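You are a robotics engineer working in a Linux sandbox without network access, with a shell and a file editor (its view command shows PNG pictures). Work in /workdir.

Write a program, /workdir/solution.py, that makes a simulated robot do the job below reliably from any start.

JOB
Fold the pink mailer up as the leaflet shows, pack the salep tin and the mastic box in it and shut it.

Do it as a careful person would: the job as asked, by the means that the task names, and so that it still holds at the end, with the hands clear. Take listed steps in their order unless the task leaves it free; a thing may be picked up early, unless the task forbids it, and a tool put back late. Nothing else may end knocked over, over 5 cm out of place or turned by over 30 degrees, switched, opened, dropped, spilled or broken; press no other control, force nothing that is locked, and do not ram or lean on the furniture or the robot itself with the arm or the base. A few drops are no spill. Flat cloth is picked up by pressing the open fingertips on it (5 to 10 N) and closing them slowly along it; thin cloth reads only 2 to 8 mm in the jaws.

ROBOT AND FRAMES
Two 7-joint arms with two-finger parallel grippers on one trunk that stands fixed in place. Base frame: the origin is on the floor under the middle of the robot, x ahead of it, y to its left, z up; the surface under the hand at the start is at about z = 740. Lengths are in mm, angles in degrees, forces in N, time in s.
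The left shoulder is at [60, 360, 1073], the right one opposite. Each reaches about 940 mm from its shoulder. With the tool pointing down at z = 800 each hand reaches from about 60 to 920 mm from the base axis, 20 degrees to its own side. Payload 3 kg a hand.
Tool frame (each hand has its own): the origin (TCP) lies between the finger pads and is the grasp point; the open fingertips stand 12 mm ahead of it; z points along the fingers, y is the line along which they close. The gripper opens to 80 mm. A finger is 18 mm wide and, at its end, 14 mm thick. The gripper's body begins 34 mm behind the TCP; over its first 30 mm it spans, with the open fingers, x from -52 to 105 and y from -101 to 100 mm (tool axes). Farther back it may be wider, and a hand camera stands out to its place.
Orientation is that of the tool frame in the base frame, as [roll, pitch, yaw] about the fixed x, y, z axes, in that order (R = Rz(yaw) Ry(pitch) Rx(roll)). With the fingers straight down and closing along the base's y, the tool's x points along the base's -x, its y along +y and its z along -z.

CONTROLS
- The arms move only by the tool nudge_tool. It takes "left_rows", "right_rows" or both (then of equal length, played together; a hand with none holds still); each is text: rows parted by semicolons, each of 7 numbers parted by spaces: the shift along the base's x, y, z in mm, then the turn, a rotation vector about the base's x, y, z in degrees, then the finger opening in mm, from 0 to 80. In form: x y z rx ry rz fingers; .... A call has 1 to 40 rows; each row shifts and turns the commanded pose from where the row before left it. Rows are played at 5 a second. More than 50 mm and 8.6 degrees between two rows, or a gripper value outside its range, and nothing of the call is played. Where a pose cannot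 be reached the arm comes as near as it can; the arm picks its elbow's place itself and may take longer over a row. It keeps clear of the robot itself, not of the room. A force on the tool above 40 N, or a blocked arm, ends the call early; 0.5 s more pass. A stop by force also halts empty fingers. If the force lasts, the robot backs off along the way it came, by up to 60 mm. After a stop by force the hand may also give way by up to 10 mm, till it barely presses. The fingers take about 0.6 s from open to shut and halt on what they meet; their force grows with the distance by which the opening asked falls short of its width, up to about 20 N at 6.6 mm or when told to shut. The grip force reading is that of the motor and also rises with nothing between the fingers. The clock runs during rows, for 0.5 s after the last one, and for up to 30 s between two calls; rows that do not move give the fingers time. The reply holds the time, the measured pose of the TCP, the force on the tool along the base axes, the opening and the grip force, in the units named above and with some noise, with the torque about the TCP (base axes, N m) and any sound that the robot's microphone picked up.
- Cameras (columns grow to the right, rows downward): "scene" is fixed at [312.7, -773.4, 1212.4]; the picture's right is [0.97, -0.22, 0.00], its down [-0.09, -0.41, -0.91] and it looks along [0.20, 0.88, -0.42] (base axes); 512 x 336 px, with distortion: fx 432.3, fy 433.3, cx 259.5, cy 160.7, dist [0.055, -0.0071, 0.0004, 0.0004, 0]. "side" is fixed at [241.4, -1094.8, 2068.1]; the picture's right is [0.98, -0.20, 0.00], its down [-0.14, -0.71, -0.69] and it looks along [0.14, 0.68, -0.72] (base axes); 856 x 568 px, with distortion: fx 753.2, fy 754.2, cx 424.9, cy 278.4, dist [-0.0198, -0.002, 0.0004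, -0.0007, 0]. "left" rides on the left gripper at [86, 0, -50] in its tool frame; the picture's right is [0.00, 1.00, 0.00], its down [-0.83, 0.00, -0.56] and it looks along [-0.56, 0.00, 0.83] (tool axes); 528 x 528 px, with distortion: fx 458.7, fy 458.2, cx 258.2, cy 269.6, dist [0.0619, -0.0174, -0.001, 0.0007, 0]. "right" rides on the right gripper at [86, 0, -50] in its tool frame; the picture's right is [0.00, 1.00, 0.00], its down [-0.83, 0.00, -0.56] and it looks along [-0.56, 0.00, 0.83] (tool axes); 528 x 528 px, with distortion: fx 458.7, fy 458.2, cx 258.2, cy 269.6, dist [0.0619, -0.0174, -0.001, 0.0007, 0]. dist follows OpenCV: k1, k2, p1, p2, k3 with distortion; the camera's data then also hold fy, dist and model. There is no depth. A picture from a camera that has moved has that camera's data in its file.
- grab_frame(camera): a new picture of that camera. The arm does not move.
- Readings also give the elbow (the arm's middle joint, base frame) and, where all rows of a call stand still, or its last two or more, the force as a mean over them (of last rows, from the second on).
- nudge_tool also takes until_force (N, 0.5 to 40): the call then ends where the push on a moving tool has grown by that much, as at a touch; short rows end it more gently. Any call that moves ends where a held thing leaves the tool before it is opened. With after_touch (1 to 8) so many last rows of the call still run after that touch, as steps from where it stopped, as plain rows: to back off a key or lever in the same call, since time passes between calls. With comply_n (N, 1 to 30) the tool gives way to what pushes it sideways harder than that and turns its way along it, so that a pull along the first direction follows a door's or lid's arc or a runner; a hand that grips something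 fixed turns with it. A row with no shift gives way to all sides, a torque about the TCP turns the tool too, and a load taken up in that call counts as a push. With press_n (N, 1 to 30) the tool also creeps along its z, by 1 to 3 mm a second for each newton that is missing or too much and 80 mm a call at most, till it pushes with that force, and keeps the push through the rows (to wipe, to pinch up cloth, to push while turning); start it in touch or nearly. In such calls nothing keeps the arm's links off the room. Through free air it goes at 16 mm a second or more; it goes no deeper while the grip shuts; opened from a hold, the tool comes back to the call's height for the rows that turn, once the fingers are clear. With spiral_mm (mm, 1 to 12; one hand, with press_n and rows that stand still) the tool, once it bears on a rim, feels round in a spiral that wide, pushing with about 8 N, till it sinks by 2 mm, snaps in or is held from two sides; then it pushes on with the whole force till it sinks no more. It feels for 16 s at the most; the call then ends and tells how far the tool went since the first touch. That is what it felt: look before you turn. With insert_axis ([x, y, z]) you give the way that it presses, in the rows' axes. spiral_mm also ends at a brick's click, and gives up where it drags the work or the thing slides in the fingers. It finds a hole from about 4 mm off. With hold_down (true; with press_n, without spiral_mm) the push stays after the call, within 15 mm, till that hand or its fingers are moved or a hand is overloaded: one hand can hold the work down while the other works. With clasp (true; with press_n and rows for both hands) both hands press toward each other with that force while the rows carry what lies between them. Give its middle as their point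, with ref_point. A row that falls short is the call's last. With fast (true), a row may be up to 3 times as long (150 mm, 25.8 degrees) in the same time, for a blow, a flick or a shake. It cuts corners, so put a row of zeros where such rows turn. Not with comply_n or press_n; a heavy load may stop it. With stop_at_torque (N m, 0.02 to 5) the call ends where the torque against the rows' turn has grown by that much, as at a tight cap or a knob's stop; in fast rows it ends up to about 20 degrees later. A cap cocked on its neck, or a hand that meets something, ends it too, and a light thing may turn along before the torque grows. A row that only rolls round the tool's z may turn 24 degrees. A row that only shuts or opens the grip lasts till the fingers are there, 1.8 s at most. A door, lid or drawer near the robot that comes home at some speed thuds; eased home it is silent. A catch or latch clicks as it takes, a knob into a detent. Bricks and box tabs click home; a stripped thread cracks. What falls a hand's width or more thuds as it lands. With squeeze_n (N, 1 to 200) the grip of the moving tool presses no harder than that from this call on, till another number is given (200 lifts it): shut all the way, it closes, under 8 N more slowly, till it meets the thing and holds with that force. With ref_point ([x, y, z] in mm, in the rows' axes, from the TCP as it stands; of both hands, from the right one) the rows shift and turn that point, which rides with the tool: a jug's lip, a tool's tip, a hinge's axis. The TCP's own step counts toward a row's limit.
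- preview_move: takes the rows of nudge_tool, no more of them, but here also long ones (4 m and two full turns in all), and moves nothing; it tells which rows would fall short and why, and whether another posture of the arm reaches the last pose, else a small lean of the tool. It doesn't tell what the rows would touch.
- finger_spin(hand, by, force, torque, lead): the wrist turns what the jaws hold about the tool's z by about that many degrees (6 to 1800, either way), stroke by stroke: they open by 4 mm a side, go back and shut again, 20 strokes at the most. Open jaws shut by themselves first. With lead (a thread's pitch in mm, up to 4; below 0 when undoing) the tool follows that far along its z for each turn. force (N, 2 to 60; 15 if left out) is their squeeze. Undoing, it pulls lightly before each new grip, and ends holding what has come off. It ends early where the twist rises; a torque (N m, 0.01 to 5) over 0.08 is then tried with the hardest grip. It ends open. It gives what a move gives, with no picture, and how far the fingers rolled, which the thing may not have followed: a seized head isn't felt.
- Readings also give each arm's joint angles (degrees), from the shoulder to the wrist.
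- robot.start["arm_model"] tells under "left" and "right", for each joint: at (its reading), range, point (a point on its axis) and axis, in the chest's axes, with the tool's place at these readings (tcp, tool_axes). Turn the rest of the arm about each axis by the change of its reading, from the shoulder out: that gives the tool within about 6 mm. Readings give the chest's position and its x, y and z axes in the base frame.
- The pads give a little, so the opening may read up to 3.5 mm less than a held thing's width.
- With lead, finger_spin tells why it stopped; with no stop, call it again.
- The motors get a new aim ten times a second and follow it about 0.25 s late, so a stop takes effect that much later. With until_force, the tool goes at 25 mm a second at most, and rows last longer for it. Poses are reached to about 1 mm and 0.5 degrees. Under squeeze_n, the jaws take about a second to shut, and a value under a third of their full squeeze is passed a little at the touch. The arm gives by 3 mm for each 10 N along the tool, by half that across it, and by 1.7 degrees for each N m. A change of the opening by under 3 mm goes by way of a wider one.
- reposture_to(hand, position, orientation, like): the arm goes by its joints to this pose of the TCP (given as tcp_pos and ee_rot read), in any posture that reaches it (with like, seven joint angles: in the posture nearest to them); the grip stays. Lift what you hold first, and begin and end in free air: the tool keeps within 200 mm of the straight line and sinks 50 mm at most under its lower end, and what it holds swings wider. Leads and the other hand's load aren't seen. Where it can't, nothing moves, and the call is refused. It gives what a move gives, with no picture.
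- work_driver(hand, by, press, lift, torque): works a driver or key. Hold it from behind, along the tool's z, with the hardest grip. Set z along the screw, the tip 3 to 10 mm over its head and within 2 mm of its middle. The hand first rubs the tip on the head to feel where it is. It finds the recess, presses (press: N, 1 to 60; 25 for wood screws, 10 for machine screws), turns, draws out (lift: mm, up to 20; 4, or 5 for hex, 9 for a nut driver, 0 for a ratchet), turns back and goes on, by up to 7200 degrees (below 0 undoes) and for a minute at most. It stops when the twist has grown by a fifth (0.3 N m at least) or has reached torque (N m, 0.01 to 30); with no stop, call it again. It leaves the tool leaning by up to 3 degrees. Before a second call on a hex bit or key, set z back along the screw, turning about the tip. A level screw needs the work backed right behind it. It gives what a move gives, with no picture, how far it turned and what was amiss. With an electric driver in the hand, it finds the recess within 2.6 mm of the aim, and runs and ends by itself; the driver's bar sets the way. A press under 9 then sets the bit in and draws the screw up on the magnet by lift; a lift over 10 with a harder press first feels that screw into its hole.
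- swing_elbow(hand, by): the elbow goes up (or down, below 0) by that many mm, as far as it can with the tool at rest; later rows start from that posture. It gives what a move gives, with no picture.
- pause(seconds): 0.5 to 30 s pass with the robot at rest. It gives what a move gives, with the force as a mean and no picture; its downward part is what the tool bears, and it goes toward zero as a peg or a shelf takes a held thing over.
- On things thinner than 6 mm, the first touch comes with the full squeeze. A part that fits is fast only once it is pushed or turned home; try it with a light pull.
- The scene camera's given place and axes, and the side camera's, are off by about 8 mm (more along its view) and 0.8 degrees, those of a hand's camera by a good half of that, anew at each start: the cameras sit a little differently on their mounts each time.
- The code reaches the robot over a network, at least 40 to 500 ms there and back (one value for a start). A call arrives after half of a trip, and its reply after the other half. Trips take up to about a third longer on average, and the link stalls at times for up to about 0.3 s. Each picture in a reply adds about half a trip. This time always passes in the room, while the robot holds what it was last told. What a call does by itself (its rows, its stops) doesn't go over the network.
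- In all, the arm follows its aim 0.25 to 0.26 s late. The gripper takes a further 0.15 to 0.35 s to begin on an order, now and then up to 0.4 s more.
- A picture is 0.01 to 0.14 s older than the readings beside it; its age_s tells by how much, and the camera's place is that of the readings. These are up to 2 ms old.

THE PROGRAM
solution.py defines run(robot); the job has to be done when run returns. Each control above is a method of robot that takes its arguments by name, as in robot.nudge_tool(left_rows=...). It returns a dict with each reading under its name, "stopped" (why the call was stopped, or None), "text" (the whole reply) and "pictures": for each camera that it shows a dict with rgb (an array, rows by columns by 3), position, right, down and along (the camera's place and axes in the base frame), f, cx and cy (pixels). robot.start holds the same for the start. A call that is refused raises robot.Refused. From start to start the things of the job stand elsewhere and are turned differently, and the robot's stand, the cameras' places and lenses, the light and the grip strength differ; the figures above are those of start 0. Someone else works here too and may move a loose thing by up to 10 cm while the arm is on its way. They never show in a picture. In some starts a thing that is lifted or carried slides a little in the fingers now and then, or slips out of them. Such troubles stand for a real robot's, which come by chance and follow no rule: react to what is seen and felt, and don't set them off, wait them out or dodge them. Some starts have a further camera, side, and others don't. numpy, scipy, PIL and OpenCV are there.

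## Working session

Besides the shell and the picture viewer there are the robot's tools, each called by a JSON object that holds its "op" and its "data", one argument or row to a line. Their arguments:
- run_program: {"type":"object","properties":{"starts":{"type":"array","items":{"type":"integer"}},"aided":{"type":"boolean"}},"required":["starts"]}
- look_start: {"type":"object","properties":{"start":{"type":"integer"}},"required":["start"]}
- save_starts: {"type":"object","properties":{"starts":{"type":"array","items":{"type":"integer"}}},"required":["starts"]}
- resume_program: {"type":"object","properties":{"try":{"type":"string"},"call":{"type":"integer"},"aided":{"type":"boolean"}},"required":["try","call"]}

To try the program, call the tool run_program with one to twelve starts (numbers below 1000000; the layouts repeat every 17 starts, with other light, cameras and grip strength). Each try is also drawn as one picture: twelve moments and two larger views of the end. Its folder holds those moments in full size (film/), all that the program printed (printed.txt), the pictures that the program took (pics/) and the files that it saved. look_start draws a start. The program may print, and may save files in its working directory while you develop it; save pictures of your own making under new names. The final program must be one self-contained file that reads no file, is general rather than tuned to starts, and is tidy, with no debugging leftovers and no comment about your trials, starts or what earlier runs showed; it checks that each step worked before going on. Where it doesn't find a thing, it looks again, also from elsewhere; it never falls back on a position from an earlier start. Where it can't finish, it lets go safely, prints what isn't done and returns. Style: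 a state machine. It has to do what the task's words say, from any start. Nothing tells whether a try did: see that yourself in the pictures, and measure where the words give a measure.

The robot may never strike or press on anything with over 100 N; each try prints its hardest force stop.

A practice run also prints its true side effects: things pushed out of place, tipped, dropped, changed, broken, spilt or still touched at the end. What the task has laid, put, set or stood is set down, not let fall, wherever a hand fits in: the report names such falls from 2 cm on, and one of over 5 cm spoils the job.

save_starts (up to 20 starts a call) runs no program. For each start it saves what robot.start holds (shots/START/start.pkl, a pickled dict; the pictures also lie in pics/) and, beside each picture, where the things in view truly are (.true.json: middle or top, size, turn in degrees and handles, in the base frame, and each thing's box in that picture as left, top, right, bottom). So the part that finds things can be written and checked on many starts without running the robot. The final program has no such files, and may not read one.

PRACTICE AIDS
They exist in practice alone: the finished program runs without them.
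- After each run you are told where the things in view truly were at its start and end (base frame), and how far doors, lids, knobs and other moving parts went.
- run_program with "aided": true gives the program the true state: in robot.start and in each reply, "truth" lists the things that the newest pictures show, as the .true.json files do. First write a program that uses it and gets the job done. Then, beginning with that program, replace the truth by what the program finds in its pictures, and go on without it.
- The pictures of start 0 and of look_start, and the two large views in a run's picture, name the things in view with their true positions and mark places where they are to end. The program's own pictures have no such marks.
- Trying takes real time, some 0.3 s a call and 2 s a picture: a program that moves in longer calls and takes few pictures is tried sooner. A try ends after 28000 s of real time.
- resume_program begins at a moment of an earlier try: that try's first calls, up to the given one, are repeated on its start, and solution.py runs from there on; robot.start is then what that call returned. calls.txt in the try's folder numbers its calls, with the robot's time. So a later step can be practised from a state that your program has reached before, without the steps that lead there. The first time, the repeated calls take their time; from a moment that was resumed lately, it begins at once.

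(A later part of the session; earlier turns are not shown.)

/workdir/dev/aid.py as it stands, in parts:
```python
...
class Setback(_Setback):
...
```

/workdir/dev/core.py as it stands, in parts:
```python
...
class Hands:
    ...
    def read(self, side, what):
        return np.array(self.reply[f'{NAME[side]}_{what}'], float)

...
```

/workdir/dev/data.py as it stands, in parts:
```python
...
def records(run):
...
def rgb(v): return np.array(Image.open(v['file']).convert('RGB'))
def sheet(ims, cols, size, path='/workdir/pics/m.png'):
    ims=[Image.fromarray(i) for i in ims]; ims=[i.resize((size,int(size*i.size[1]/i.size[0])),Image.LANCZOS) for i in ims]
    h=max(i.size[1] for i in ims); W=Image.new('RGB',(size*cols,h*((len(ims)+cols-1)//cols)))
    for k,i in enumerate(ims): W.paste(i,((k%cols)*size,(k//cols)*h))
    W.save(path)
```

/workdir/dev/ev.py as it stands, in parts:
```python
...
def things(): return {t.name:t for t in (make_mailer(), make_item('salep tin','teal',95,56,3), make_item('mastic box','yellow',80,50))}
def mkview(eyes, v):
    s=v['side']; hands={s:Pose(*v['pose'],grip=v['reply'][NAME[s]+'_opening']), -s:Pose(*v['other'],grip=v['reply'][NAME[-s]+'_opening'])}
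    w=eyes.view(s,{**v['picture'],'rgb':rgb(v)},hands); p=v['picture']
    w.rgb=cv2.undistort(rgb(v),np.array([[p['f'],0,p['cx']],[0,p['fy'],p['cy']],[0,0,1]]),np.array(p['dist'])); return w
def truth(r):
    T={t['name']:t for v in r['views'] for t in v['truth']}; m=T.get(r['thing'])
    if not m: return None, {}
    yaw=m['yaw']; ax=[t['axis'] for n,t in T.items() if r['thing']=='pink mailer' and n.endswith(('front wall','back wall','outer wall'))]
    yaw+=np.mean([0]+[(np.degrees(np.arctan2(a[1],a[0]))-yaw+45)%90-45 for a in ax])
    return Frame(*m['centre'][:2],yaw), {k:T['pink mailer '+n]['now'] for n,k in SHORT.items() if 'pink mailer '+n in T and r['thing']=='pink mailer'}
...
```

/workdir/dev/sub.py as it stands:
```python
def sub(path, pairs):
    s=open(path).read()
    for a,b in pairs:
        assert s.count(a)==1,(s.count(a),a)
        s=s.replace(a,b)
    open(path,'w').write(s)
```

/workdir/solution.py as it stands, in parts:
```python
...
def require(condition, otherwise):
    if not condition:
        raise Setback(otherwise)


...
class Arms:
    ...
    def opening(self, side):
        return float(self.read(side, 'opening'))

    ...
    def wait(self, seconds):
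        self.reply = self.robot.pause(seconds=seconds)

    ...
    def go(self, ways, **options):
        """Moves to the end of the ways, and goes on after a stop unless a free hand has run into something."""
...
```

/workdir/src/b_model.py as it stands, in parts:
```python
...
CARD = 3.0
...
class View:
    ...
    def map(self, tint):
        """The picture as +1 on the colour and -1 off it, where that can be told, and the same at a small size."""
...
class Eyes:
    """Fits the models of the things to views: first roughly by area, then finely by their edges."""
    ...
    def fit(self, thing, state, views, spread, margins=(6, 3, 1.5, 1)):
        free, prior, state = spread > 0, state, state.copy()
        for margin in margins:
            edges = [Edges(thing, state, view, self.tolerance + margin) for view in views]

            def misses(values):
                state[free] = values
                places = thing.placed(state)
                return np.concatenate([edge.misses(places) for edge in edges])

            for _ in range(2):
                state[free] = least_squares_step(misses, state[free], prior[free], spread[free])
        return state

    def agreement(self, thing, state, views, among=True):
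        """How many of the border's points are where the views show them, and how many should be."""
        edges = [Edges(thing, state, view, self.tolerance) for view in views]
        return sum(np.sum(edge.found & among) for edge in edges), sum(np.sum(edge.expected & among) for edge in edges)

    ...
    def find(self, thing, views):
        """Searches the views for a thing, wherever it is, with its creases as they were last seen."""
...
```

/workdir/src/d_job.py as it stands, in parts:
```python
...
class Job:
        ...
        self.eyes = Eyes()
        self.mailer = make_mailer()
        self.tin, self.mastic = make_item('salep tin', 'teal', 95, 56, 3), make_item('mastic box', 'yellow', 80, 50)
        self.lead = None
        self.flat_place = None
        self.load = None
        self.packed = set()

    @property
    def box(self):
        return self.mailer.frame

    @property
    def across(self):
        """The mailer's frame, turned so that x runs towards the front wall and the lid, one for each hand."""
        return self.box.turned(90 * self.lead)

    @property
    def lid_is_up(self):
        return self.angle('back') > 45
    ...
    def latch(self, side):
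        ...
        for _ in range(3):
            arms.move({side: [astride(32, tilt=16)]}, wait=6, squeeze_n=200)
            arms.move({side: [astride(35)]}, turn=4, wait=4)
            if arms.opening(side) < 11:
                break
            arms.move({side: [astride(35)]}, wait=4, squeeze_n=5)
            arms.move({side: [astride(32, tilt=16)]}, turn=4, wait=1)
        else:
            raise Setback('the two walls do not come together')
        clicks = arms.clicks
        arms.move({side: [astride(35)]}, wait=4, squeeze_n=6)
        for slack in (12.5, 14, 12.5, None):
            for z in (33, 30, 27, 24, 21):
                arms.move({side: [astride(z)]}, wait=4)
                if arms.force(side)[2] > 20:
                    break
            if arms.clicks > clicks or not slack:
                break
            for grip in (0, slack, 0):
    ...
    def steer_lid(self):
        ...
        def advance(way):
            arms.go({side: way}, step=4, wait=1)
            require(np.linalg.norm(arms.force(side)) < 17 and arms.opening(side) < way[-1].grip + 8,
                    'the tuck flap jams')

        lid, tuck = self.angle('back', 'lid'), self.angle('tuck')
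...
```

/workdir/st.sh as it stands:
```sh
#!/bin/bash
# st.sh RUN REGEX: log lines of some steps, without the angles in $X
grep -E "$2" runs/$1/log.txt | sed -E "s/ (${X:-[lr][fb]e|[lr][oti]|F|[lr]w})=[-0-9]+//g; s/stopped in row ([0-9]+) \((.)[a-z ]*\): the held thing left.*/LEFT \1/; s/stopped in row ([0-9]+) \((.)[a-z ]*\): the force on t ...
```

```bash
cd /workdir; grep -n "SETBACK" runs/060_start114/log.txt; awk '/SETBACK INJECTED/{c++} c>=2' runs/060_start114/log.txt | grep -E "EYES|shut_lid|reopen|SETBACK|retreat" | sed -E 's/ ([lr][fb]e|[lr][oti]|F)=[-0-9]+//g; s/ [lr][ti] [0-9/]+//g' | cut -c1-150 | head -24; echo; X='F|B|LID|T|[lr]w' W=190 ./st.sh 060_start122 "^#[0-9]+ (latch|roll_in|prop_up)|SETBACK" | head -60
```

```text
496:SETBACK INJECTED
555:SETBACK INJECTED
591:SETBACK the look afterwards does not show it done
SETBACK INJECTED
#508 retreat:855 t=1064 R[0.0 -25.9 88.0] f[0.5 0.4 1.2] g68.3 | B=91 LID=67 T=100 lw=93 rw=90 | m 502 -63 741 y-91 t0 
#509 retreat:857 t=1066 R[0.8 -29.8 158.5] f[-0.3 0.4 -0.7] g68.2 | B=91 LID=67 T=100 lw=93 rw=90 | m 502 -63 741 y-91 t0 
#511 retreat:857 t=1070 L[-126.5 9.2 125.6] f[-0.4 -0.2 -0.4] g0.0 | B=91 LID=67 T=100 lw=93 rw=90 | m 502 -63 741 y-91 t0 
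EYES recover follow pink m True 577/609 0.4s d 0.7 1.9 0.1 |lt 90/83 rw 93/90
EYES get_ready follow pink m True 186/249 0.8s d 1.1 2.0 0.3 |LID 65/38 T 46/67 rw 93/90
#528 shut_lid:1508 t=1099 R[1.3 -32.2 118.8] f[-0.5 -0.0 0.3] g49.9 | B=91 LID=60 T=67 lw=93 rw=90 | m 502 -63 741 y-91 t0 
#529 shut_lid:1510 t=1102 R[1.2 -42.7 88.9] f[-0.4 3.6 4.1] g50.2 | LID=83 T=54 lw=93 rw=90 | m 502 -63 741 y-91 t0 
#530 shut_lid:1510 t=1104 R[1.0 -42.9 87.3] f[2.7 2.3 6.5] g50.2 | LID=84 T=48 lw=93 rw=90 | m 502 -63 741 y-91 t0 
#531 shut_lid:1513 t=1112  | LID=84 T=46 lw=93 rw=90 | m 502 -63 741 y-91 t0 
#532 shut_lid:1514 t=1116 R[1.4 -44.1 109.3] f[0.1 -0.8 1.0] g49.9 | B=91 LID=68 T=52 lw=93 rw=90 | m 502 -63 741 y-91 t0 
#533 shut_lid:1515 t=1116 R[1.8 -44.7 169.4] f[-0.1 -0.2 -0.6] g49.9 | B=91 LID=52 T=52 lw=93 rw=90 | m 502 -63 741 y-91 t0 
#535 shut_lid:1517 t=1127  | LID=52 T=52 lw=93 rw=90 | m 502 -63 741 y-91 t0 
EYES shut_lid follow pink m True 570/604 0.4s d 1.1 1.7 0.1 |lt 90/83 rw 93/90
SETBACK the look afterwards does not show it done
#540 retreat:855 t=1135 L[-168.8 58.8 298.8] f[0.3 0.0 -0.1] g79.6 | LID=52 T=52 lw=93 rw=90 | m 502 -63 741 y-91 t0 
#541 retreat:857 t=1136 L[-176.0 59.5 374.3] f[-0.1 0.8 0.0] g79.6 | B=91 LID=52 T=52 lw=93 rw=90 | m 502 -63 741 y-91 t0 
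#543 retreat:855 t=1140 R[171.2 63.4 299.8] f[-1.3 -0.8 0.3] g79.9 | B=91 LID=52 T=52 lw=93 rw=90 | m 502 -63 741 y-91 t0 
#544 retreat:857 t=1142 R[177.3 63.4 373.1] f[-0.0 0.4 -0.1] g79.9 | LID=52 T=52 lw=93 rw=90 | m 502 -63 741 y-91 t0 
EYES recover follow pink m True 573/604 0.4s d 0.9 1.5 0.1 |lt 90/83 rw 93/90
EYES get_ready follow pink m True 246/262 0.3s d 0.4 1.7 0.1 |T 49/52 rw 93/90
#562 reopen_lid:1454 t=1170 R[137.5 -54.5 101.1] f[0.3 0.8 0.0] g0.0 | LID=52 lw=93 rw=90 | m 502 -64 741 y-91 t0 
#563 reopen_lid:1455 t=1171 R[73.2 -56.2 99.8] f[0.4 0.2 0.1] g0.0 | T=52 lw=93 rw=90 | m 502 -64 741 y-91 t0 
#564 reopen_lid:1456 t=1180 R[80.8 125.0 154.3] f[-1.1 -0.0 3.3] g0.0 | B=84 LID=-38 T=43 lw=93 rw=90 | m 509 -64 741 y-87 t0 

#272 roll_in L[-96.2 -1.7 77.5] f[1.1 -0.6 0.5] g66.2 | lfe=85 rfe=85 lbe=84 rbe=82 lo=8 lt=1 li=1 | m 488 -62 742 y-90 
#273 roll_in L[-79.4 -1.9 58.2] f[0.4 0.2 -0.4] g56.0 | lfe=85 rfe=85 lbe=84 rbe=82 lo=8 lt=1 | m 488 -62 742 y-90 
#275 roll_in L[-80.8 -3.1 40.9] f[-0.1 -1.0 0.8] g42.3 | lfe=85 rfe=85 lbe=84 rbe=82 lo=8 lt=1 li=1 | m 488 -62 742 y-91 
#276 roll_in L[-85.4 -4.8 33.9] f[0.4 0.3 0.3] g27.8 | lfe=85 rfe=85 lbe=84 lo=8 lt=1 li=1 | m 488 -62 742 y-91 
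#277 latch L[-84.4 -1.6 34.0] f[0.1 0.4 -0.3] g27.8 | lfe=85 rfe=85 lbe=84 rbe=82 lo=8 lt=1 li=1 | m 488 -62 742 y-91 
#278 latch L[-89.2 -2.5 33.4] f[0.8 0.9 2.3] g7.0 | lfe=84 rfe=85 lbe=84 lo=8 lt=1 li=1 | m 488 -60 742 y-91 
#279 latch L[-86.4 -2.7 35.4] f[-0.3 -0.8 -1.4] g2.7 | lfe=89 rfe=85 lbe=88 rbe=82 lo=7 lt=1 li=1 | m 488 -57 743 y-92 
#280 latch L[-85.4 -2.7 35.2] f[0.0 -0.7 -0.3] g2.8 | lfe=89 rfe=85 lbe=88 rbe=82 lo=7 lt=1 li=1 | m 488 -56 743 y-92 t1 
#281 latch L[-85.5 -2.9 33.2] f[0.6 0.0 1.0] g2.8 | lfe=89 rfe=85 lbe=89 rbe=82 lo=7 lt=1 li=1 | m 488 -57 742 y-91 
#282 latch L[-85.5 -3.3 31.7] f[0.2 -1.3 4.1] g2.8 | lfe=89 rfe=85 lbe=89 rbe=82 lo=7 lt=1 li=1 | m 488 -57 y-92 
#283 latch L[-85.3 -3.4 29.4] f[-0.8 -1.2 3.6] g2.8 | lfe=89 rfe=85 lbe=89 rbe=82 lo=7 lt=1 li=1 | m 488 -57 y-92 
#284 latch L[-84.8 -3.0 27.3] f[-0.7 -0.0 5.5] g2.8 | lfe=90 rfe=85 lbe=90 rbe=82 lo=7 lt=1 li=1 | m 489 -57 y-92 
#285 latch L[-85.0 -3.1 24.5] f[0.9 0.7 6.6] g2.8 | lfe=90 rfe=85 lbe=89 rbe=82 lo=7 lt=1 li=1 | m 489 -57 y-92 
#286 latch L[-85.1 -2.6 31.5] f[0.0 -0.1 -0.1] g2.8 | lfe=90 rfe=85 lbe=89 rbe=82 lo=7 lt=1 li=1 | m 489 -57 748 y-91 
#287 latch L[-85.3 -2.0 31.7] f[-1.0 -0.2 0.4] g13.0 | lfe=85 rfe=85 lbe=84 rbe=82 lo=7 lt=1 li=1 | m 488 -58 y-91 
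#288 latch L[-87.5 -1.7 31.6] f[0.2 -0.9 2.9] g3.2 | lfe=88 rfe=85 lbe=88 rbe=82 lo=7 lt=1 li=1 | m 487 -59 y-91 
#289 latch L[-86.5 -1.7 33.5] f[0.3 0.2 -1.0] g3.2 | lfe=88 rfe=85 lbe=88 rbe=82 lo=7 lt=1 li=1 | m 487 -58 743 y-91 
#290 latch L[-86.2 -2.4 31.2] f[0.7 -0.5 2.1] g3.2 | lfe=89 rfe=85 lbe=88 rbe=82 lo=7 lt=1 li=1 | m 488 -57 y-92 
#291 latch L[-86.1 -3.4 28.6] f[-0.2 -1.5 4.2] g3.2 | lfe=89 rfe=85 lbe=89 rbe=82 lo=7 lt=1 li=1 | m 489 -57 y-92 
#292 latch L[-86.1 -2.7 26.4] f[1.9 -1.6 6.3] g3.2 | lfe=89 rfe=85 lbe=89 rbe=82 lo=7 lt=1 li=1 | m 489 -57 742 y-92 
#293 latch L[-85.9 -2.2 24.1] f[0.7 3.1 5.9] g3.2 | lfe=89 rfe=85 lbe=89 rbe=82 lo=7 lt=1 li=1 | m 489 -57 y-91 
#294 latch L[-86.1 -1.8 31.8] f[0.2 -0.4 0.8] g3.2 | lfe=89 rfe=85 lbe=89 rbe=82 lo=7 lt=1 li=1 | m 488 -57 749 y-91 
#295 latch L[-85.6 -1.3 31.9] f[0.2 0.2 -0.5] g14.1 | lfe=85 rfe=85 lbe=84 rbe=82 lo=6 lt=1 li=1 | m 488 -57 y-91 
#296 latch L[-86.6 -1.3 32.0] f[-0.5 -0.3 -0.1] g3.1 | lfe=88 rfe=85 lbe=88 rbe=82 lo=6 lt=1 li=1 | m 488 -58 742 y-91 
#297 latch L[-86.4 -1.1 33.8] f[0.4 0.5 -1.1] g3.1 | lfe=88 rfe=85 lbe=88 rbe=82 lo=6 lt=1 li=1 | m 487 -57 743 y-91 
#298 latch L[-85.9 -1.0 32.0] f[-0.0 0.9 2.8] g3.1 | lfe=89 rfe=85 lbe=88 rbe=82 lo=6 lt=1 li=1 | m 487 -57 y-91 
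#299 latch L[-85.9 -2.4 29.6] f[0.3 0.3 3.9] g3.1 | lfe=89 rfe=85 lbe=89 rbe=82 lo=6 lt=1 li=1 | m 488 -57 y-91 
#300 latch L[-85.8 -2.2 28.0] f[-1.0 -0.0 6.0] g3.1 | lfe=89 rfe=85 lbe=89 rbe=82 lo=6 lt=1 li=1 | m 488 -57 y-91 
#301 latch L[-85.5 -1.9 24.9] f[-0.2 0.4 5.2] g3.1 | lfe=89 rfe=85 lbe=89 rbe=82 lo=6 lt=1 li=1 | m 488 -57 y-91 
#302 latch L[-85.9 -2.1 31.3] f[-0.4 -0.0 -0.1] g3.1 | lfe=89 rfe=85 lbe=89 rbe=82 lo=6 lt=1 li=1 | m 488 -57 748 y-91 
#303 latch L[-85.3 -2.5 31.4] f[-0.3 -0.0 0.0] g13.0 | lfe=85 rfe=85 lbe=84 rbe=82 lo=6 li=1 | m 488 -57 y-91 
#304 latch L[-86.4 -1.3 31.7] f[-0.4 -0.1 -0.5] g2.8 | lfe=88 rfe=85 lbe=88 rbe=82 lo=6 li=1 | m 488 -58 742 y-91 
#305 latch L[-86.4 -1.3 33.6] f[0.2 -1.5 -0.2] g2.8 | lfe=88 rfe=85 lbe=88 rbe=82 lo=6 li=1 | m 488 -58 743 y-91 
#306 latch L[-85.8 -1.6 31.7] f[-0.2 1.4 3.0] g2.8 | lfe=89 rfe=85 lbe=89 rbe=82 lo=6 li=1 | m 489 -58 y-91 
#307 latch L[-86.0 -2.6 28.2] f[-0.2 -0.8 3.2] g2.8 | lfe=89 rfe=85 lbe=89 rbe=82 lo=6 li=1 | m 489 -58 y-91 
#308 latch L[-86.1 -2.4 26.6] f[-0.6 -0.5 6.1] g2.8 | lfe=89 rfe=85 lbe=89 rbe=82 lo=6 li=1 | m 489 -58 y-91 
#309 latch L[-86.3 -2.6 23.9] f[1.6 -0.1 5.4] g2.8 | lfe=89 rfe=85 lbe=89 rbe=82 lo=6 li=1 | m 489 -58 y-91 
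#310 latch L[-85.4 -2.8 23.7] f[-0.1 0.9 -0.4] g70.2 | lfe=85 rfe=85 lbe=84 rbe=82 lo=6 li=1 | m 489 -57 y-91 
#311 latch L[-87.0 -2.9 110.3] f[-0.5 -0.4 0.2] g70.2 | lfe=85 lbe=84 lo=6 li=1 | m 489 -57 y-91 
SETBACK the look afterwards does not show it done
#353 roll_in L[-91.4 -0.4 76.6] f[-0.7 1.8 2.4] g65.9 | lfe=90 rfe=85 lbe=90 rbe=82 lo=90 lt=66 li=11 | m 489 -58 742 y-91 
#354 roll_in L[-73.4 -2.2 57.3] f[-0.5 -0.6 1.6] g56.0 | lfe=89 rfe=85 lbe=89 lo=89 lt=96 li=10 | m 489 -58 742 y-91 
#356 roll_in L[-68.8 -4.9 40.6] f[0.0 -0.3 0.5] g45.0 | lfe=89 rfe=85 lbe=89 rbe=82 lo=89 lt=98 li=34 | m 490 -52 742 y-92 
#357 roll_in L[-76.4 -5.2 33.0] f[-0.5 0.4 0.3] g27.3 | lfe=89 rfe=85 lbe=89 rbe=82 lo=89 lt=98 li=59 | m 490 -55 742 y-92 
#358 latch L[-77.1 -4.8 34.3] f[-0.5 -0.8 2.9] g29.0 | lfe=90 rfe=85 lbe=90 rbe=82 lo=90 lt=91 li=70 | m 493 -57 y-92 
#359 latch L[-84.5 -5.6 33.9] f[-0.3 -0.0 4.5] g13.2 | lfe=90 rfe=84 lbe=90 rbe=82 lo=90 lt=70 li=110 | m 495 -58 y-91 
#360 latch L[-85.1 -5.1 34.8] f[-0.0 0.0 0.5] g9.0 | lfe=90 rfe=84 lbe=90 rbe=82 lo=90 lt=66 li=114 | m 493 -57 743 y-91 
#361 latch L[-85.1 -5.1 34.6] f[0.1 0.2 0.4] g9.1 | lfe=90 rfe=84 lbe=90 rbe=82 lo=90 lt=66 li=114 | m 493 -57 743 y-91 
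#362 latch L[-84.5 -4.7 33.1] f[-0.2 -0.7 0.3] g9.1 | lfe=90 rfe=84 lbe=90 rbe=82 lo=90 lt=67 li=113 | m 493 -57 742 y-91 
#363 latch L[-85.3 -4.8 32.1] f[-1.0 -2.2 5.7] g9.4 | lfe=90 rfe=84 lbe=90 rbe=82 lo=90 lt=73 li=107 | m 493 -58 y-91 
#364 latch L[-85.3 -4.7 31.5] f[-0.9 -1.2 6.7] g9.4 | lfe=90 rfe=84 lbe=90 rbe=82 lo=90 lt=80 li=100 | m 493 -58 y-91 
#365 latch L[-85.2 -4.7 31.4] f[-1.5 -3.1 16.6] g9.3 | lfe=90 rfe=84 lbe=90 rbe=82 lo=90 lt=80 li=100 | m 493 -58 y-91 heard: click, click
#366 latch L[-85.3 -4.7 30.7] f[-1.8 -5.3 21.5] g9.4 | lfe=90 rfe=84 lbe=90 rbe=82 lo=90 lt=86 li=94 | m 493 -58 y-91 
#367 latch L[-85.2 -4.6 30.9] f[-1.8 0.4 0.4] g69.8 | lfe=90 rfe=84 lbe=90 rbe=82 lo=90 lt=86 li=94 | m 493 -58 y-91 
#368 latch L[-84.3 -3.2 108.8] f[-0.5 -0.4 0.2] g69.8 | lfe=90 lbe=90 lo=90 lt=86 li=94 | m 493 -58 y-91 
#394 roll_in R[91.5 -5.4 76.7] f[0.4 -0.2 1.3] g65.9 | lfe=90 rfe=90 lbe=90 rbe=90 lo=90 lt=85 li=94 ro=90 rt=65 ri=12 | m 495 -58 y-91 
#395 roll_in R[72.3 -5.0 57.0] f[0.1 0.7 1.2] g55.7 | lfe=90 rfe=90 lbe=90 rbe=90 lo=90 lt=85 li=94 ro=90 rt=96 ri=10 | m 495 -58 y-91 
#397 roll_in R[70.6 -5.7 42.2] f[0.3 0.4 2.6] g40.1 | lfe=90 rfe=90 rbe=90 lt=85 li=94 ro=90 rt=99 ri=35 | m 494 -63 y-91 
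#398 roll_in R[76.3 -6.4 34.0] f[0.4 -1.5 0.5] g28.0 | rfe=90 rbe=90 lt=85 li=94 ro=90 rt=98 ri=56 | m 495 -60 y-91 
#399 latch R[76.6 -6.9 35.6] f[0.1 0.0 3.8] g30.1 | lfe=90 rfe=90 rbe=90 lt=85 li=94 ro=90 rt=96 ri=63 | m 499 -59 y-91 
```

```bash
cd /workdir; X='F|B|LID|T|[lr]w|[lr][fb]e' W=170 ./st.sh 060_start122 "^#(25[6-9]|26[0-9]|27[01]|34[0-9]|35[0-2]) "; grep -B4 -A3 "SETBACK the salep" runs/060_start122/log.txt | sed -E 's/ ([lr][fb]e|[lr][otiw]|F|B|LID|T)=[-0-9]+//g' | cut -c1-190; grep "EYES.*salep" runs/060_start122/log.txt | cut -c1-140
```

```text
#256 settle L[-387.1 50.8 230.4] f[0.2 -0.6 -0.5] g79.6 | | m 488 -56 742 y-90 
#257 settle L[-387.1 51.9 229.3] f[-1.0 -0.8 0.5] g79.6 | | m 488 -56 742 y-90 
#258 raise_strip L[-225.8 1.0 38.9] f[-0.1 0.4 -0.1] g0.0 | | m 488 -56 742 y-90 
#259 touch L[-226.9 2.1 12.7] f[0.6 -0.3 -0.5] g0.0 | | m 488 -56 742 y-90 
#260 touch L[-226.8 2.0 12.3] f[0.5 0.8 1.7] g0.0 | | m 488 -56 742 y-90 
#261 pry L[-224.1 2.0 12.5] f[-4.7 0.8 5.5] g0.0 | | m 488 -56 742 y-90 
#262 bear L[-222.2 1.9 12.6] f[0.3 -0.8 -0.3] g0.0 | | m 488 -56 742 y-90 
#263 bear L[-221.9 1.8 12.8] f[-4.5 0.3 0.1] g0.0 | | m 488 -56 742 y-90 
#264 raise_strip L[-192.7 1.0 86.3] f[-0.4 0.5 -0.4] g0.0 | lo=4 lt=-2 li=-1 | m 488 -56 742 y-90 
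#265 raise_strip L[-232.5 1.7 15.8] f[-0.1 0.5 0.5] g0.0 | lo=4 lt=-2 li=-1 | m 488 -56 742 y-90 
#266 raise_strip L[-223.7 0.6 32.3] f[-0.6 0.1 -0.1] g0.0 | lo=8 lt=1 li=1 | m 488 -62 742 y-90 FORCE r row 8 40N
#267 bear R[179.5 -1.6 17.5] f[-3.3 -2.7 11.9] g69.5 | lo=8 lt=1 li=1 | m 488 -62 y-90 
#268 bear R[179.5 -1.6 17.5] f[-2.7 -1.0 14.0] g69.5 | lo=8 lt=1 li=1 | m 488 -62 742 y-90 
#269 bear R[179.5 -1.6 17.4] f[0.1 -0.9 16.4] g69.5 | lo=8 lt=1 li=1 | m 488 -62 742 y-90 
#270 raise_strip L[-158.6 0.1 104.2] f[0.5 0.1 -0.2] g0.0 | lo=8 lt=1 li=1 | m 488 -62 742 y-90 
#271 raise_strip L[-127.8 -1.4 110.3] f[-0.0 0.7 -0.3] g40.0 | lo=8 lt=1 li=1 | m 488 -62 742 y-90 
#340 settle L[-390.8 42.1 229.4] f[0.0 -0.3 -0.7] g80.1 | | m 489 -57 742 y-91 
#341 settle L[-387.3 43.5 230.7] f[0.4 0.4 -0.6] g80.1 | | m 489 -57 742 y-91 
#342 raise_strip L[-224.6 -2.0 38.0] f[-0.6 1.5 -0.2] g0.0 | lo=6 li=1 | m 489 -57 742 y-91 
#343 touch L[-226.3 -0.5 12.6] f[-2.6 1.1 1.0] g0.0 | lo=6 | m 489 -57 742 y-91 
#344 touch L[-226.3 -0.5 12.6] f[-0.9 0.9 5.4] g0.0 | lo=6 | m 489 -57 742 y-91 
#345 pry L[-223.4 -0.3 12.7] f[-3.9 -0.7 3.5] g0.0 | lo=6 | m 489 -57 742 y-91 
#346 bear L[-221.9 -0.5 12.6] f[-3.4 0.1 2.2] g0.0 | lo=6 | m 489 -57 742 y-91 
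#347 bear L[-220.9 -0.7 12.5] f[-1.9 -0.6 0.4] g0.0 | lo=6 | m 489 -57 742 y-91 
#348 bear L[-220.5 -0.0 12.8] f[-3.9 -0.4 1.1] g0.0 | lo=6 | m 489 -57 742 y-91 
#349 raise_strip L[-191.9 0.3 87.6] f[-2.4 -0.2 1.1] g0.0 | lo=32 lt=11 li=10 | m 488 -57 742 y-91 
#350 raise_strip L[-230.7 1.8 15.7] f[-0.4 0.2 0.0] g0.0 | lo=10 | m 488 -57 742 y-91 
#351 raise_strip L[-152.6 0.7 103.4] f[-1.2 -0.5 -0.1] g0.0 | lo=56 lt=8 li=7 ro=2 | m 489 -58 744 y-91 t2 
#352 raise_strip L[-121.5 0.2 109.1] f[-0.1 0.5 -0.9] g40.2 | lo=88 lt=6 li=5 | m 489 -58 743 y-91 t1 
#493 pick:911 t=1021 L[-439.1 37.6 16.5] f[-0.2 0.6 0.3] g80.3 | | m 498 -58 741 y-93 t0 
#494 pick:914 t=1023 L[-439.1 37.5 16.6] f[0.8 -0.1 1.2] g55.6 | | m 498 -58 741 y-93 t0 
#495 carry:936 t=1025 L[-277.1 -9.1 36.6] f[1.5 0.7 0.8] g0.2 | | m 498 -58 741 y-93 t0 stopped in row 8 (left hand): the held thing left the tool; the commanded pose is now the measured one
#496 carry:936 t=1026 L[-218.9 -28.1 33.9] f[-0.3 0.9 0.1] g0.2 | | m 498 -58 741 y-93 t0 
SETBACK the salep tin slipped out of the fingers
#497 retreat:855 t=1028 L[-219.0 -28.0 33.9] f[-0.6 0.6 -0.7] g29.9 | | m 498 -58 741 y-93 t0 
#498 retreat:857 t=1030 L[-217.4 -28.2 111.6] f[0.3 -0.2 0.2] g29.9 | | m 498 -58 741 y-93 t0 
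#499 settle:732 t=1034 L[-392.6 26.3 229.6] f[0.0 -0.8 0.1] g29.9 | | m 498 -58 741 y-93 t0 
--
#530 pick:911 t=1071 L[-396.5 23.0 18.1] f[-1.0 0.6 0.4] g79.9 | | m 498 -58 741 y-93 t0 
#531 pick:914 t=1073 L[-396.4 23.0 18.0] f[0.6 0.1 0.2] g55.4 | | m 498 -58 741 y-93 t0 
#532 carry:936 t=1075 L[-269.9 -12.1 35.6] f[1.4 -0.5 0.4] g0.1 | | m 498 -58 741 y-93 t0 stopped in row 8 (left hand): the held thing left the tool; the commanded pose is now the measured o
#533 carry:936 t=1076 L[-219.3 -31.1 33.1] f[-1.0 0.6 -0.8] g0.1 | | m 498 -58 741 y-93 t0 
SETBACK the salep tin slipped out of the fingers
#534 retreat:855 t=1078 L[-219.3 -31.0 33.5] f[0.3 0.2 0.0] g30.1 | | m 498 -58 741 y-93 t0 
#535 retreat:857 t=1080 L[-215.9 -28.5 109.7] f[-0.1 0.1 0.3] g30.1 | | m 498 -58 741 y-93 t0 
#536 settle:732 t=1083 L[-393.4 23.7 229.0] f[0.3 0.2 0.9] g30.1 | | m 498 -58 741 y-93 t0 
EYES seek find salep  True 61/61 0.0s d -7.7 3.3 -0.7 | in box [-310.2 -201.1 8.0] -115 tilt 0
EYES pick follow salep  True 72/72 0.0s d -6.2 -1.1 0.3 | in box [-310.2 -201.1 8.0] -115 tilt 0
EYES pick follow salep  True 72/72 0.0s d -6.5 -0.7 0.3 | in box [-310.2 -201.1 8.0] -115 tilt 0
EYES pick follow salep  True 72/72 0.0s d -0.8 -0.5 -0.6 | in box [-439.0 31.3 8.0] -87 tilt 0
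EYES pick follow salep  True 72/72 0.0s d -0.6 -0.8 -0.2 | in box [-439.0 31.3 8.0] -87 tilt 0
EYES trace follow salep  False 0/0 0.0s d -15.3 -42.5 -1.2 | in box [-396.1 19.6 8.0] -86 tilt 0
EYES trace find salep  False None 0.0s d -15.3 -42.5 -1.2 | in box [-396.1 19.6 8.0] -86 tilt 0
EYES trace follow salep  False 0/0 0.0s d -15.3 -42.5 -1.2 | in box [-396.1 19.6 8.0] -86 tilt 0
EYES trace find salep  False None 0.0s d -15.3 -42.5 -1.2 | in box [-396.1 19.6 8.0] -86 tilt 0
EYES seek find salep  False 14/68 0.1s d -15.3 -42.5 -1.2 | in box [-396.1 19.6 8.0] -86 tilt 0
EYES seek find salep  False 45/72 0.1s d -15.3 -42.5 -1.2 | in box [-396.1 19.6 8.0] -86 tilt 0
EYES seek find salep  True 38/46 0.0s d -1.4 2.0 -0.2 | in box [-396.1 19.6 8.0] -86 tilt 0
EYES pick follow salep  True 72/72 0.0s d -1.3 -0.4 -0.0 | in box [-396.1 19.6 8.0] -86 tilt 0
EYES pick follow salep  True 72/72 0.0s d -1.0 -0.4 0.4 | in box [-396.1 19.6 8.0] -86 tilt 0
EYES trace follow salep  False 0/0 0.0s d -8.9 -16.0 -1.6 | in box [-379.9 12.8 8.0] -84 tilt 0
EYES trace find salep  False None 0.0s d -8.9 -16.0 -1.6 | in box [-379.9 12.8 8.0] -84 tilt 0
EYES trace follow salep  False 0/0 0.0s d -8.9 -16.0 -1.6 | in box [-379.9 12.8 8.0] -84 tilt 0
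EYES trace find salep  False None 0.0s d -8.9 -16.0 -1.6 | in box [-379.9 12.8 8.0] -84 tilt 0
EYES seek find salep  False 69/110 0.1s d -8.9 -16.0 -1.6 | in box [-379.9 12.8 8.0] -84 tilt 0
EYES seek find salep  False 33/72 0.1s d -8.9 -16.0 -1.6 | in box [-379.9 12.8 8.0] -84 tilt 0
EYES seek find salep  True 57/58 0.0s d -0.5 1.5 -0.7 | in box [-379.9 12.8 8.0] -84 tilt 0
EYES pick follow salep  True 72/72 0.0s d -0.4 -0.0 -0.6 | in box [-379.9 12.8 8.0] -84 tilt 0
EYES pick follow salep  True 71/72 0.0s d -0.6 -0.2 -0.2 | in box [-379.9 12.8 8.0] -84 tilt 0
EYES stow follow salep  True 18/23 0.0s d 0.1 -1.4 -0.3 | in box [-16.1 1.5 75.0] -90 tilt 0
EYES trace follow salep  True 71/72 0.0s d -2.2 -0.4 0.1 | in box [-33.2 4.0 11.0] -90 tilt 0
```

```bash
cd /workdir; cat v.sh; cat dev/v7.py | cut -c1-200; cat dev/ev.py | cut -c1-200
```

```text
#!/bin/bash
# v.sh RUNS...: offline vision on these runs
export OMP_NUM_THREADS=1 OPENBLAS_NUM_THREADS=1
printf "%s\n" "$@" | xargs -P2 -I{} sh -c 'python3 dev/v7.py {} > /tmp/v_{}.txt 2>&1'
for s in "$@"; do echo "== $s"; grep -E "${G:-\| *[a-zA-Z]|False|found|Error}" /tmp/v_$s.txt | cut -c1-170; done
"""v7.py RUN [indices to draw]: replays the mailer's looks of a run with the present vision, carrying its own estimates on."""
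exec(open('/workdir/dev/ev.py').read())
run=sys.argv[1]; show=[int(a) for a in sys.argv[2:]]; R=records(run); eyes=Eyes(); T=things(); ims=[]
import os
Q=[None]; acc=eyes.accept
def accept(thing,state,views,least):
    Q[0]=eyes.agreement(thing,state,views); return acc(thing,state,views,least)
eyes.accept=accept
last=None; first=int(os.environ.get('FROM',0))
for i,r in enumerate(R):
    if r['thing']!='pink mailer' or not r['calibrated']: continue
    th=T[r['thing']]; calls=[v['call'] for v in r['views']]
    if calls==last: continue
    last=calls; eyes.offsets=r['offsets']; eyes.calibrated=True
    if i<first: continue
    if th.frame is None: th.frame=Frame(*r['frame']); th.angles=dict(r['angles'])
    if r['step'] in ('turn','raise_back'): th.frame=Frame(*r['frame'])
    V=[mkview(eyes,v) for v in r['views']]; f,ang=truth(r); t=time.process_time()
    if r['loose']: th.expect(r['loose'],r['hints'])
    ok=eyes.follow(th,V) or (eyes.find(th,V) and 'found'); t=time.process_time()-t
    out='%2d %-11s %s %-5s %-8s %2.0f%% %.1fs'%(i,r['step'][:11],''.join(NAME[v.side][0] for v in V)[:2].ljust(2),ok,'%d/%d'%Q[0],100*Q[0][0]/max(1,Q[0][1]),t)
    if f and th.frame:
        d=f.local(th.frame.point(0,0)); out+=' d %4.1f %4.1f %4.1f |'%(d[0],d[1],(th.frame.yaw-f.yaw+90)%180-90)
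        out+=' '.join('%s %.0f/%.0f'%(k,th.angles[KEYS[k]],a) for k,a in ang.items() if abs(th.angles[KEYS[k]]-a)>float(os.environ.get('TH',4)))
    if not show or i in show: print(out,flush=True)
    if i in show: ims+=[draw(th,v,tag=str(i)) for v in V if th.frame]
    if show and i>=max(show): break
if ims: sheet(ims,min(3,len(ims)),640)
"""Offline checks of the vision on recorded looks."""
import sys, time; sys.path.insert(0,'/workdir/dev')
from data import *
exec(open('/workdir/src/a_base.py').read()+open('/workdir/src/b_model.py').read())
SHORT = {'front wall':'F','back wall':'B','lid':'LID','tuck flap':'T','left front ear':'lfe','right front ear':'rfe','left back ear':'lbe','right back ear':'rbe',
 'left outer wall':'lo','left wall top':'lt','left inner wall':'li','right outer wall':'ro','right wall top':'rt','right inner wall':'ri','left lid wing':'lw','right lid wing':'rw'}
KEYS = {'F': 'front', 'B': 'back', 'LID': 'lid', 'T': 'tuck'}
for _k, _s in (('l', LEFT), ('r', RIGHT)):
    KEYS.update({_k+'fe': ('front ear', _s), _k+'be': ('back ear', _s), _k+'o': ('outer', _s), _k+'t': ('top', _s), _k+'i': ('inner', _s), _k+'w': ('wing', _s)})
def things(): return {t.name:t for t in (make_mailer(), make_item('salep tin','teal',95,56,3), make_item('mastic box','yellow',80,50))}
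def mkview(eyes, v):
    s=v['side']; hands={s:Pose(*v['pose'],grip=v['reply'][NAME[s]+'_opening']), -s:Pose(*v['other'],grip=v['reply'][NAME[-s]+'_opening'])}
    w=eyes.view(s,{**v['picture'],'rgb':rgb(v)},hands); p=v['picture']
    w.rgb=cv2.undistort(rgb(v),np.array([[p['f'],0,p['cx']],[0,p['fy'],p['cy']],[0,0,1]]),np.array(p['dist'])); return w
def truth(r):
    T={t['name']:t for v in r['views'] for t in v['truth']}; m=T.get(r['thing'])
    if not m: return None, {}
    yaw=m['yaw']; ax=[t['axis'] for n,t in T.items() if r['thing']=='pink mailer' and n.endswith(('front wall','back wall','outer wall'))]
    yaw+=np.mean([0]+[(np.degrees(np.arctan2(a[1],a[0]))-yaw+45)%90-45 for a in ax])
    return Frame(*m['centre'][:2],yaw), {k:T['pink mailer '+n]['now'] for n,k in SHORT.items() if 'pink mailer '+n in T and r['thing']=='pink mailer'}
def draw(thing, view, state=None, z=2, tol=1.5, tag=''):
    state=thing.state if state is None else state
    im=cv2.resize(np.where(view.free[...,None],view.rgb,view.rgb//2+np.uint8([0,0,60])),None,fx=z,fy=z,interpolation=cv2.INTER_CUBIC); e=Edges(thing,state,view,6)
    for p,x,a in zip(e.target,e.expected[e.found],np.abs(e.miss[e.found])<tol):
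        if x: cv2.circle(im,tuple(int(round(16*((c+.5)*z-.5))) for c in p),int(12*z),(0,255,0) if a else (0,0,255),-1,cv2.LINE_AA,4)
    cv2.putText(im,tag,(5,18*z),0,.6*z,(0,0,255),z); return im
```

```bash
cd /workdir; cat > dev/v8.py <<'E'
exec(open('/workdir/dev/ev.py').read())
R=records(sys.argv[1]); eyes=Eyes(); T=things(); ims=[]
for i,r in enumerate(R):
    if r['step']=='seek' and r['calibrated'] and r['thing']!='pink mailer':
        eyes.offsets=r['offsets']; eyes.calibrated=True; th=T[r['thing']]
        V=[mkview(eyes,v) for v in r['views']]; S=[None]; acc=Eyes.accept
        def accept(thing,state,views,least): S[0]=state; return acc(eyes,thing,state,views,least)
        eyes.accept=accept
        ok=eyes.find(th,V); print(i,ok,S[0],truth(r)[0],[eyes.agreement(th,S[0],[v]) for v in V])
        for v in V:
            im=v.rgb.copy(); m=(v.map(th.tint)[0]>0).astype(np.uint8); cv2.drawContours(im,cv2.findContours(m,0,1)[0],-1,(255,0,0),1); ims.append(im)
sheet(ims[:6],3,528)
E
python3 dev/v8.py 060_start122
```

```text
40 False [535.7721473  352.17123274  90.97840525] Frame(x=537.0, y=337.0, yaw=np.float64(-179.0)) [(np.int64(14), np.int64(22)), (np.int64(0), np.int64(46))]
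41 False [536.19386899 334.68246462   1.60783098] Frame(x=537.0, y=337.0, yaw=np.float64(-179.0)) [(np.int64(45), np.int64(72)), (np.int64(0), np.int64(0))]
42 True [538.47128774 335.01805481   0.83069946] Frame(x=537.0, y=337.0, yaw=np.float64(-179.0)) [(np.int64(38), np.int64(46)), (np.int64(0), np.int64(0))]
50 False [528.67575301 318.56707792 182.32862574] Frame(x=530.0, y=321.0, yaw=np.float64(-177.0)) [(np.int64(31), np.int64(38)), (np.int64(38), np.int64(72))]
51 False [530.40578577 318.10754467   2.48896603] Frame(x=530.0, y=321.0, yaw=np.float64(-177.0)) [(np.int64(33), np.int64(72)), (np.int64(0), np.int64(0))]
52 True [530.57560805 319.48170003   2.31262167] Frame(x=530.0, y=321.0, yaw=np.float64(-177.0)) [(np.int64(57), np.int64(58)), (np.int64(0), np.int64(0))]
```

View /workdir/pics/m.png

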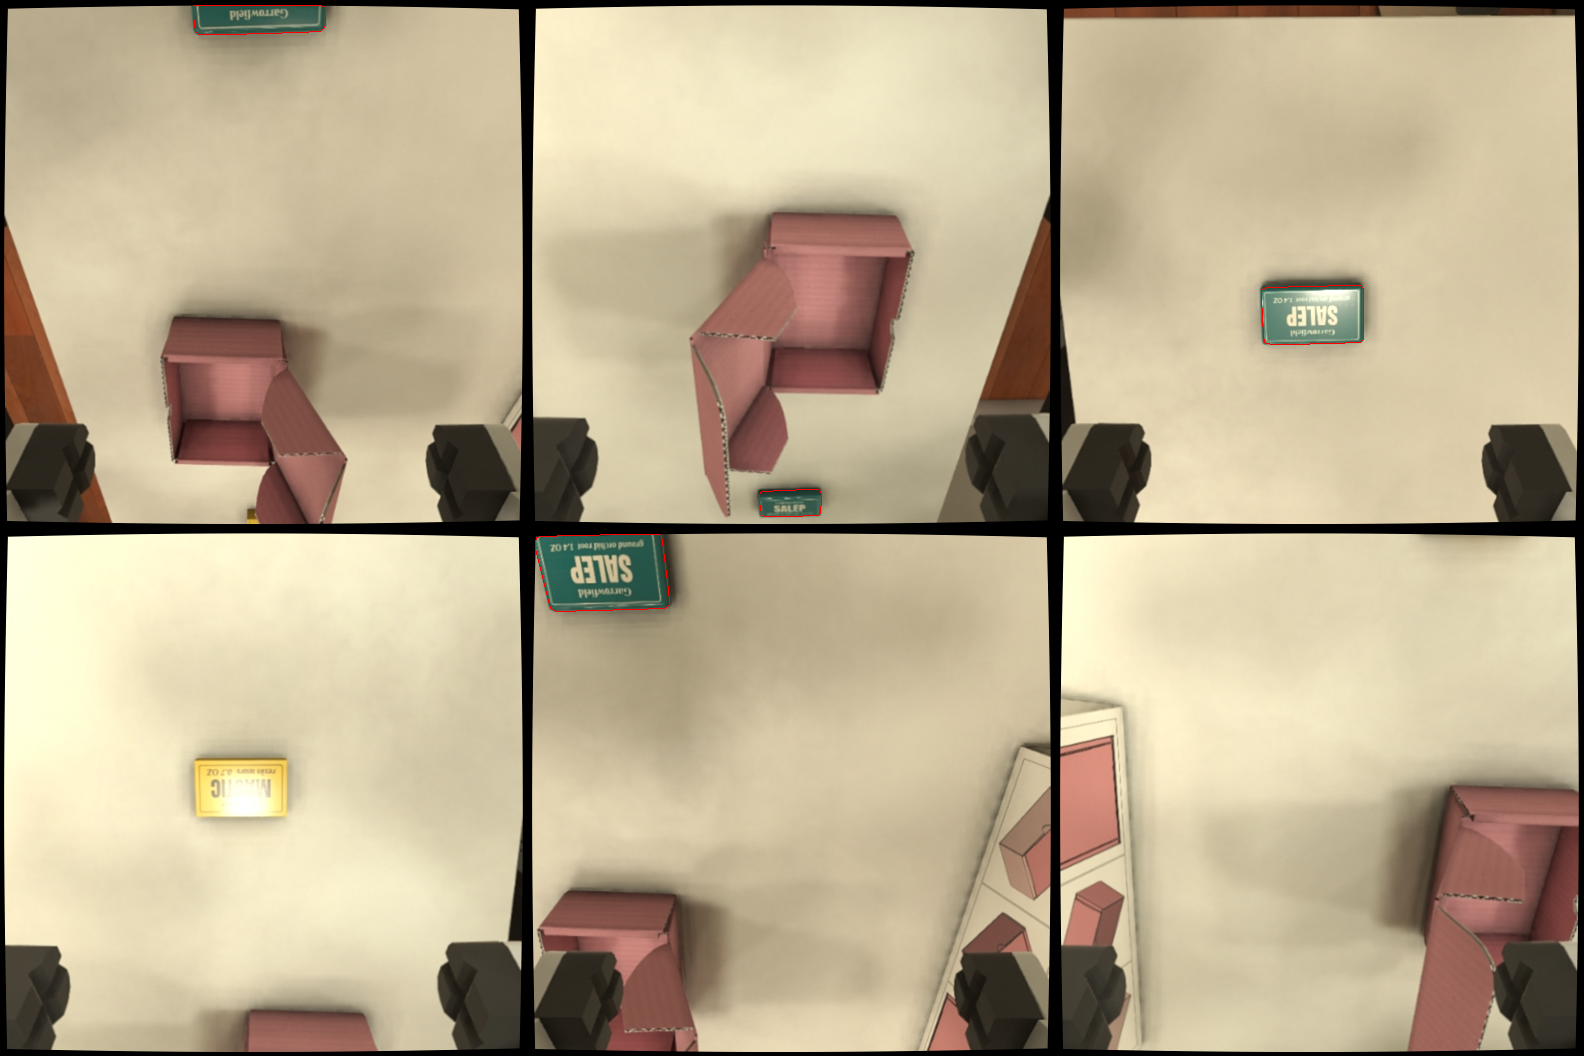

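```bash
cd /workdir; python3 - <<'E'
import sys; sys.path.insert(0,'dev')
from sub import sub
sub('src/b_model.py', [
('''    @property
    def tolerance(self):
        return 1.5 if self.calibrated else 12.0
''','''    def tolerance(self, thing):
        """How far from its expected place an edge of the thing may be seen."""
        if not self.calibrated:
            return 12.0
        return 1.5 if thing.thickness == CARD else 3.5
'''),
('self.tolerance + margin', 'self.tolerance(thing) + margin'),
('view, self.tolerance) for view', 'view, self.tolerance(thing)) for view'),
])
sub('src/d_job.py', [
('''            arms.go({side: way}, step=4, wait=1)
''','''            arms.go({side: way}, step=4, wait=1)
            if arms.opening(side) > way[-1].grip + 3:
                arms.wait(1.5)
'''),
('''            raise Setback('the two walls do not come together')
''','''            raise Setback('the two walls do not come together')
        require(arms.opening(side) > 2 * CARD, 'the walls are not between the fingers')
'''),
])
E
grep -n "tolerance" src/*.py dev/aid.py; python3 dev/v8.py 060_start122; grep -h -E "^#[0-9]+ latch" runs/060_start*/log.txt runs/058_start*/log.txt | grep -oE " g[0-9]\.[0-9]" | sort | uniq -c | tr '\n' ' '; echo; grep -hE "^#[0-9]+ fold_wing" runs/060_start*/log.txt | grep -E "[lr]w=1[0-3][0-9]" | sed -E 's/ ([lr][fb]e|[lr][oti]|F)=[-0-9]+//g' | cut -c1-130; cat src/*.py > solution.py; python3 -m py_compile solution.py; cp solution.py old/solution_061.py
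```

```text
src/b_model.py:338:    def tolerance(self, thing):
src/b_model.py:353:            edges = [Edges(thing, state, view, self.tolerance(thing) + margin) for view in views]
src/b_model.py:366:        edges = [Edges(thing, state, view, self.tolerance(thing)) for view in views]
40 False [535.77037114 352.19178582  90.885454  ] Frame(x=537.0, y=337.0, yaw=np.float64(-179.0)) [(np.int64(14), np.int64(22)), (np.int64(0), np.int64(46))]
41 True [536.89372294 334.75750264   1.23610884] Frame(x=537.0, y=337.0, yaw=np.float64(-179.0)) [(np.int64(71), np.int64(72)), (np.int64(0), np.int64(0))]
42 True [538.47128774 335.01805481   0.83069946] Frame(x=537.0, y=337.0, yaw=np.float64(-179.0)) [(np.int64(46), np.int64(46)), (np.int64(0), np.int64(0))]
50 True [528.96271301 318.59829566 182.34726157] Frame(x=530.0, y=321.0, yaw=np.float64(-177.0)) [(np.int64(32), np.int64(38)), (np.int64(50), np.int64(72))]
51 True [529.97638989 318.09565357   2.49959679] Frame(x=530.0, y=321.0, yaw=np.float64(-177.0)) [(np.int64(70), np.int64(72)), (np.int64(0), np.int64(0))]
52 True [530.57560805 319.48170003   2.31262167] Frame(x=530.0, y=321.0, yaw=np.float64(-177.0)) [(np.int64(58), np.int64(58)), (np.int64(0), np.int64(0))]
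      1  g2.7      13  g2.8       7  g3.1       7  g3.2       1  g7.0       1  g8.5       3  g8.6      13  g8.7       6  g8.8      17  g8.9      23  g9.0      28  g9.1      37  g9.2      53  g9.3      41  g9.4      39  g9.5      15  g9.6      18  g9.7       4  g9.8 
#305 fold_wing:1354 t=672 R[72.4 61.6 109.3] f[2.2 0.4 -0.5] g35.9 | rw=126 | m 497 -65 745 y-91 t3 
#326 fold_wing:1354 t=722 L[-73.6 61.6 110.1] f[-2.9 -0.3 -0.7] g35.9 | lw=125 rw=92 | m 497 -64 746 y-90 t3 
#314 fold_wing:1354 t=671 L[-71.8 60.1 109.9] f[-2.1 -0.1 0.2] g36.0 | lw=128 | m 537 66 745 y-89 t2 
#337 fold_wing:1354 t=725 R[72.3 62.5 108.3] f[2.2 -1.0 -0.4] g36.3 | lw=92 rw=126 | m 535 64 745 y-91 t2 
#305 fold_wing:1354 t=666 R[73.6 62.2 108.0] f[2.9 0.1 -0.4] g36.6 | rw=127 | m 498 -63 745 y-91 t2 
#329 fold_wing:1354 t=717 L[-74.2 63.0 108.4] f[-3.2 -0.5 0.4] g36.7 | lw=124 rw=92 | m 498 -62 745 y-89 t3 
#344 fold_wing:1354 t=715 R[73.9 58.8 107.9] f[3.2 0.3 0.0] g35.5 | rw=125 | m 507 -60 746 y-91 t3 
#347 fold_wing:1358 t=720 R[63.1 56.9 109.1] f[1.4 -0.5 1.1] g35.8 | B=87 LID=-3 rw=137 | m 509 -60 744 y-90 t2 
#367 fold_wing:1354 t=760 L[-72.3 59.4 109.9] f[-1.3 0.3 -1.2] g36.6 | lw=125 rw=79 | m 507 -58 746 y-88 t3 
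#496 fold_wing:1354 t=1012 R[74.6 41.1 108.0] f[1.3 -0.5 0.5] g36.0 | LID=3 lw=93 rw=124 | m 483 -57 742 y-96 t0 
#497 fold_wing:1356 t=1013 R[62.6 43.8 109.1] f[1.1 -1.1 -1.4] g36.1 | LID=-2 lw=93 rw=136 | m 483 -57 742 y-96 t0 
#341 fold_wing:1354 t=730 L[-73.1 60.8 109.3] f[-2.3 0.4 0.5] g35.8 | lw=124 | m 526 65 746 y-87 t3 
#342 fold_wing:1356 t=731 L[-62.6 61.2 109.1] f[-1.2 -0.4 -0.5] g35.7 | B=86 LID=-4 lw=139 | m 527 65 745 y-88 t2 
#364 fold_wing:1354 t=780 R[71.7 61.4 108.9] f[1.6 -0.4 -0.8] g36.0 | lw=90 rw=128 | m 526 64 745 y-89 t2 
#314 fold_wing:1354 t=678 R[74.4 58.2 108.4] f[2.4 0.1 1.0] g36.5 | rw=122 | m 538 -58 747 y-92 t3 
#315 fold_wing:1356 t=680 R[63.1 59.1 109.1] f[0.5 -2.1 -0.1] g36.6 | B=88 LID=-3 rw=139 | m 539 -58 746 y-92 t3 
#317 fold_wing:1358 t=690 R[64.1 58.5 108.8] f[-0.1 -1.0 0.4] g36.3 | B=86 rw=139 | m 539 -58 743 y-91 t1 
#337 fold_wing:1354 t=733 L[-73.4 61.3 109.1] f[-2.8 -0.9 -0.2] g35.7 | lw=126 rw=93 | m 537 -56 745 y-90 t2 
#429 fold_wing:1354 t=886 R[72.9 58.7 109.2] f[2.5 -0.9 0.3] g36.1 | rw=124 | m 497 -60 746 y-93 t3 
#430 fold_wing:1356 t=888 R[62.6 58.3 109.4] f[2.1 0.2 0.1] g35.9 | B=87 LID=-3 rw=139 | m 498 -60 744 y-93 t2 
#451 fold_wing:1354 t=934 L[-70.9 61.2 109.5] f[-2.0 -0.2 0.9] g36.5 | lw=130 rw=91 | m 496 -58 745 y-91 t2 
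#343 fold_wing:1354 t=744 R[72.0 60.3 108.7] f[3.4 0.3 -1.1] g35.8 | LID=2 rw=126 | m 495 -63 746 y-91 t3 
#366 fold_wing:1354 t=795 L[-73.9 61.5 108.7] f[-3.2 -0.8 0.1] g35.8 | lw=125 rw=92 | m 495 -61 746 y-89 t3 
```

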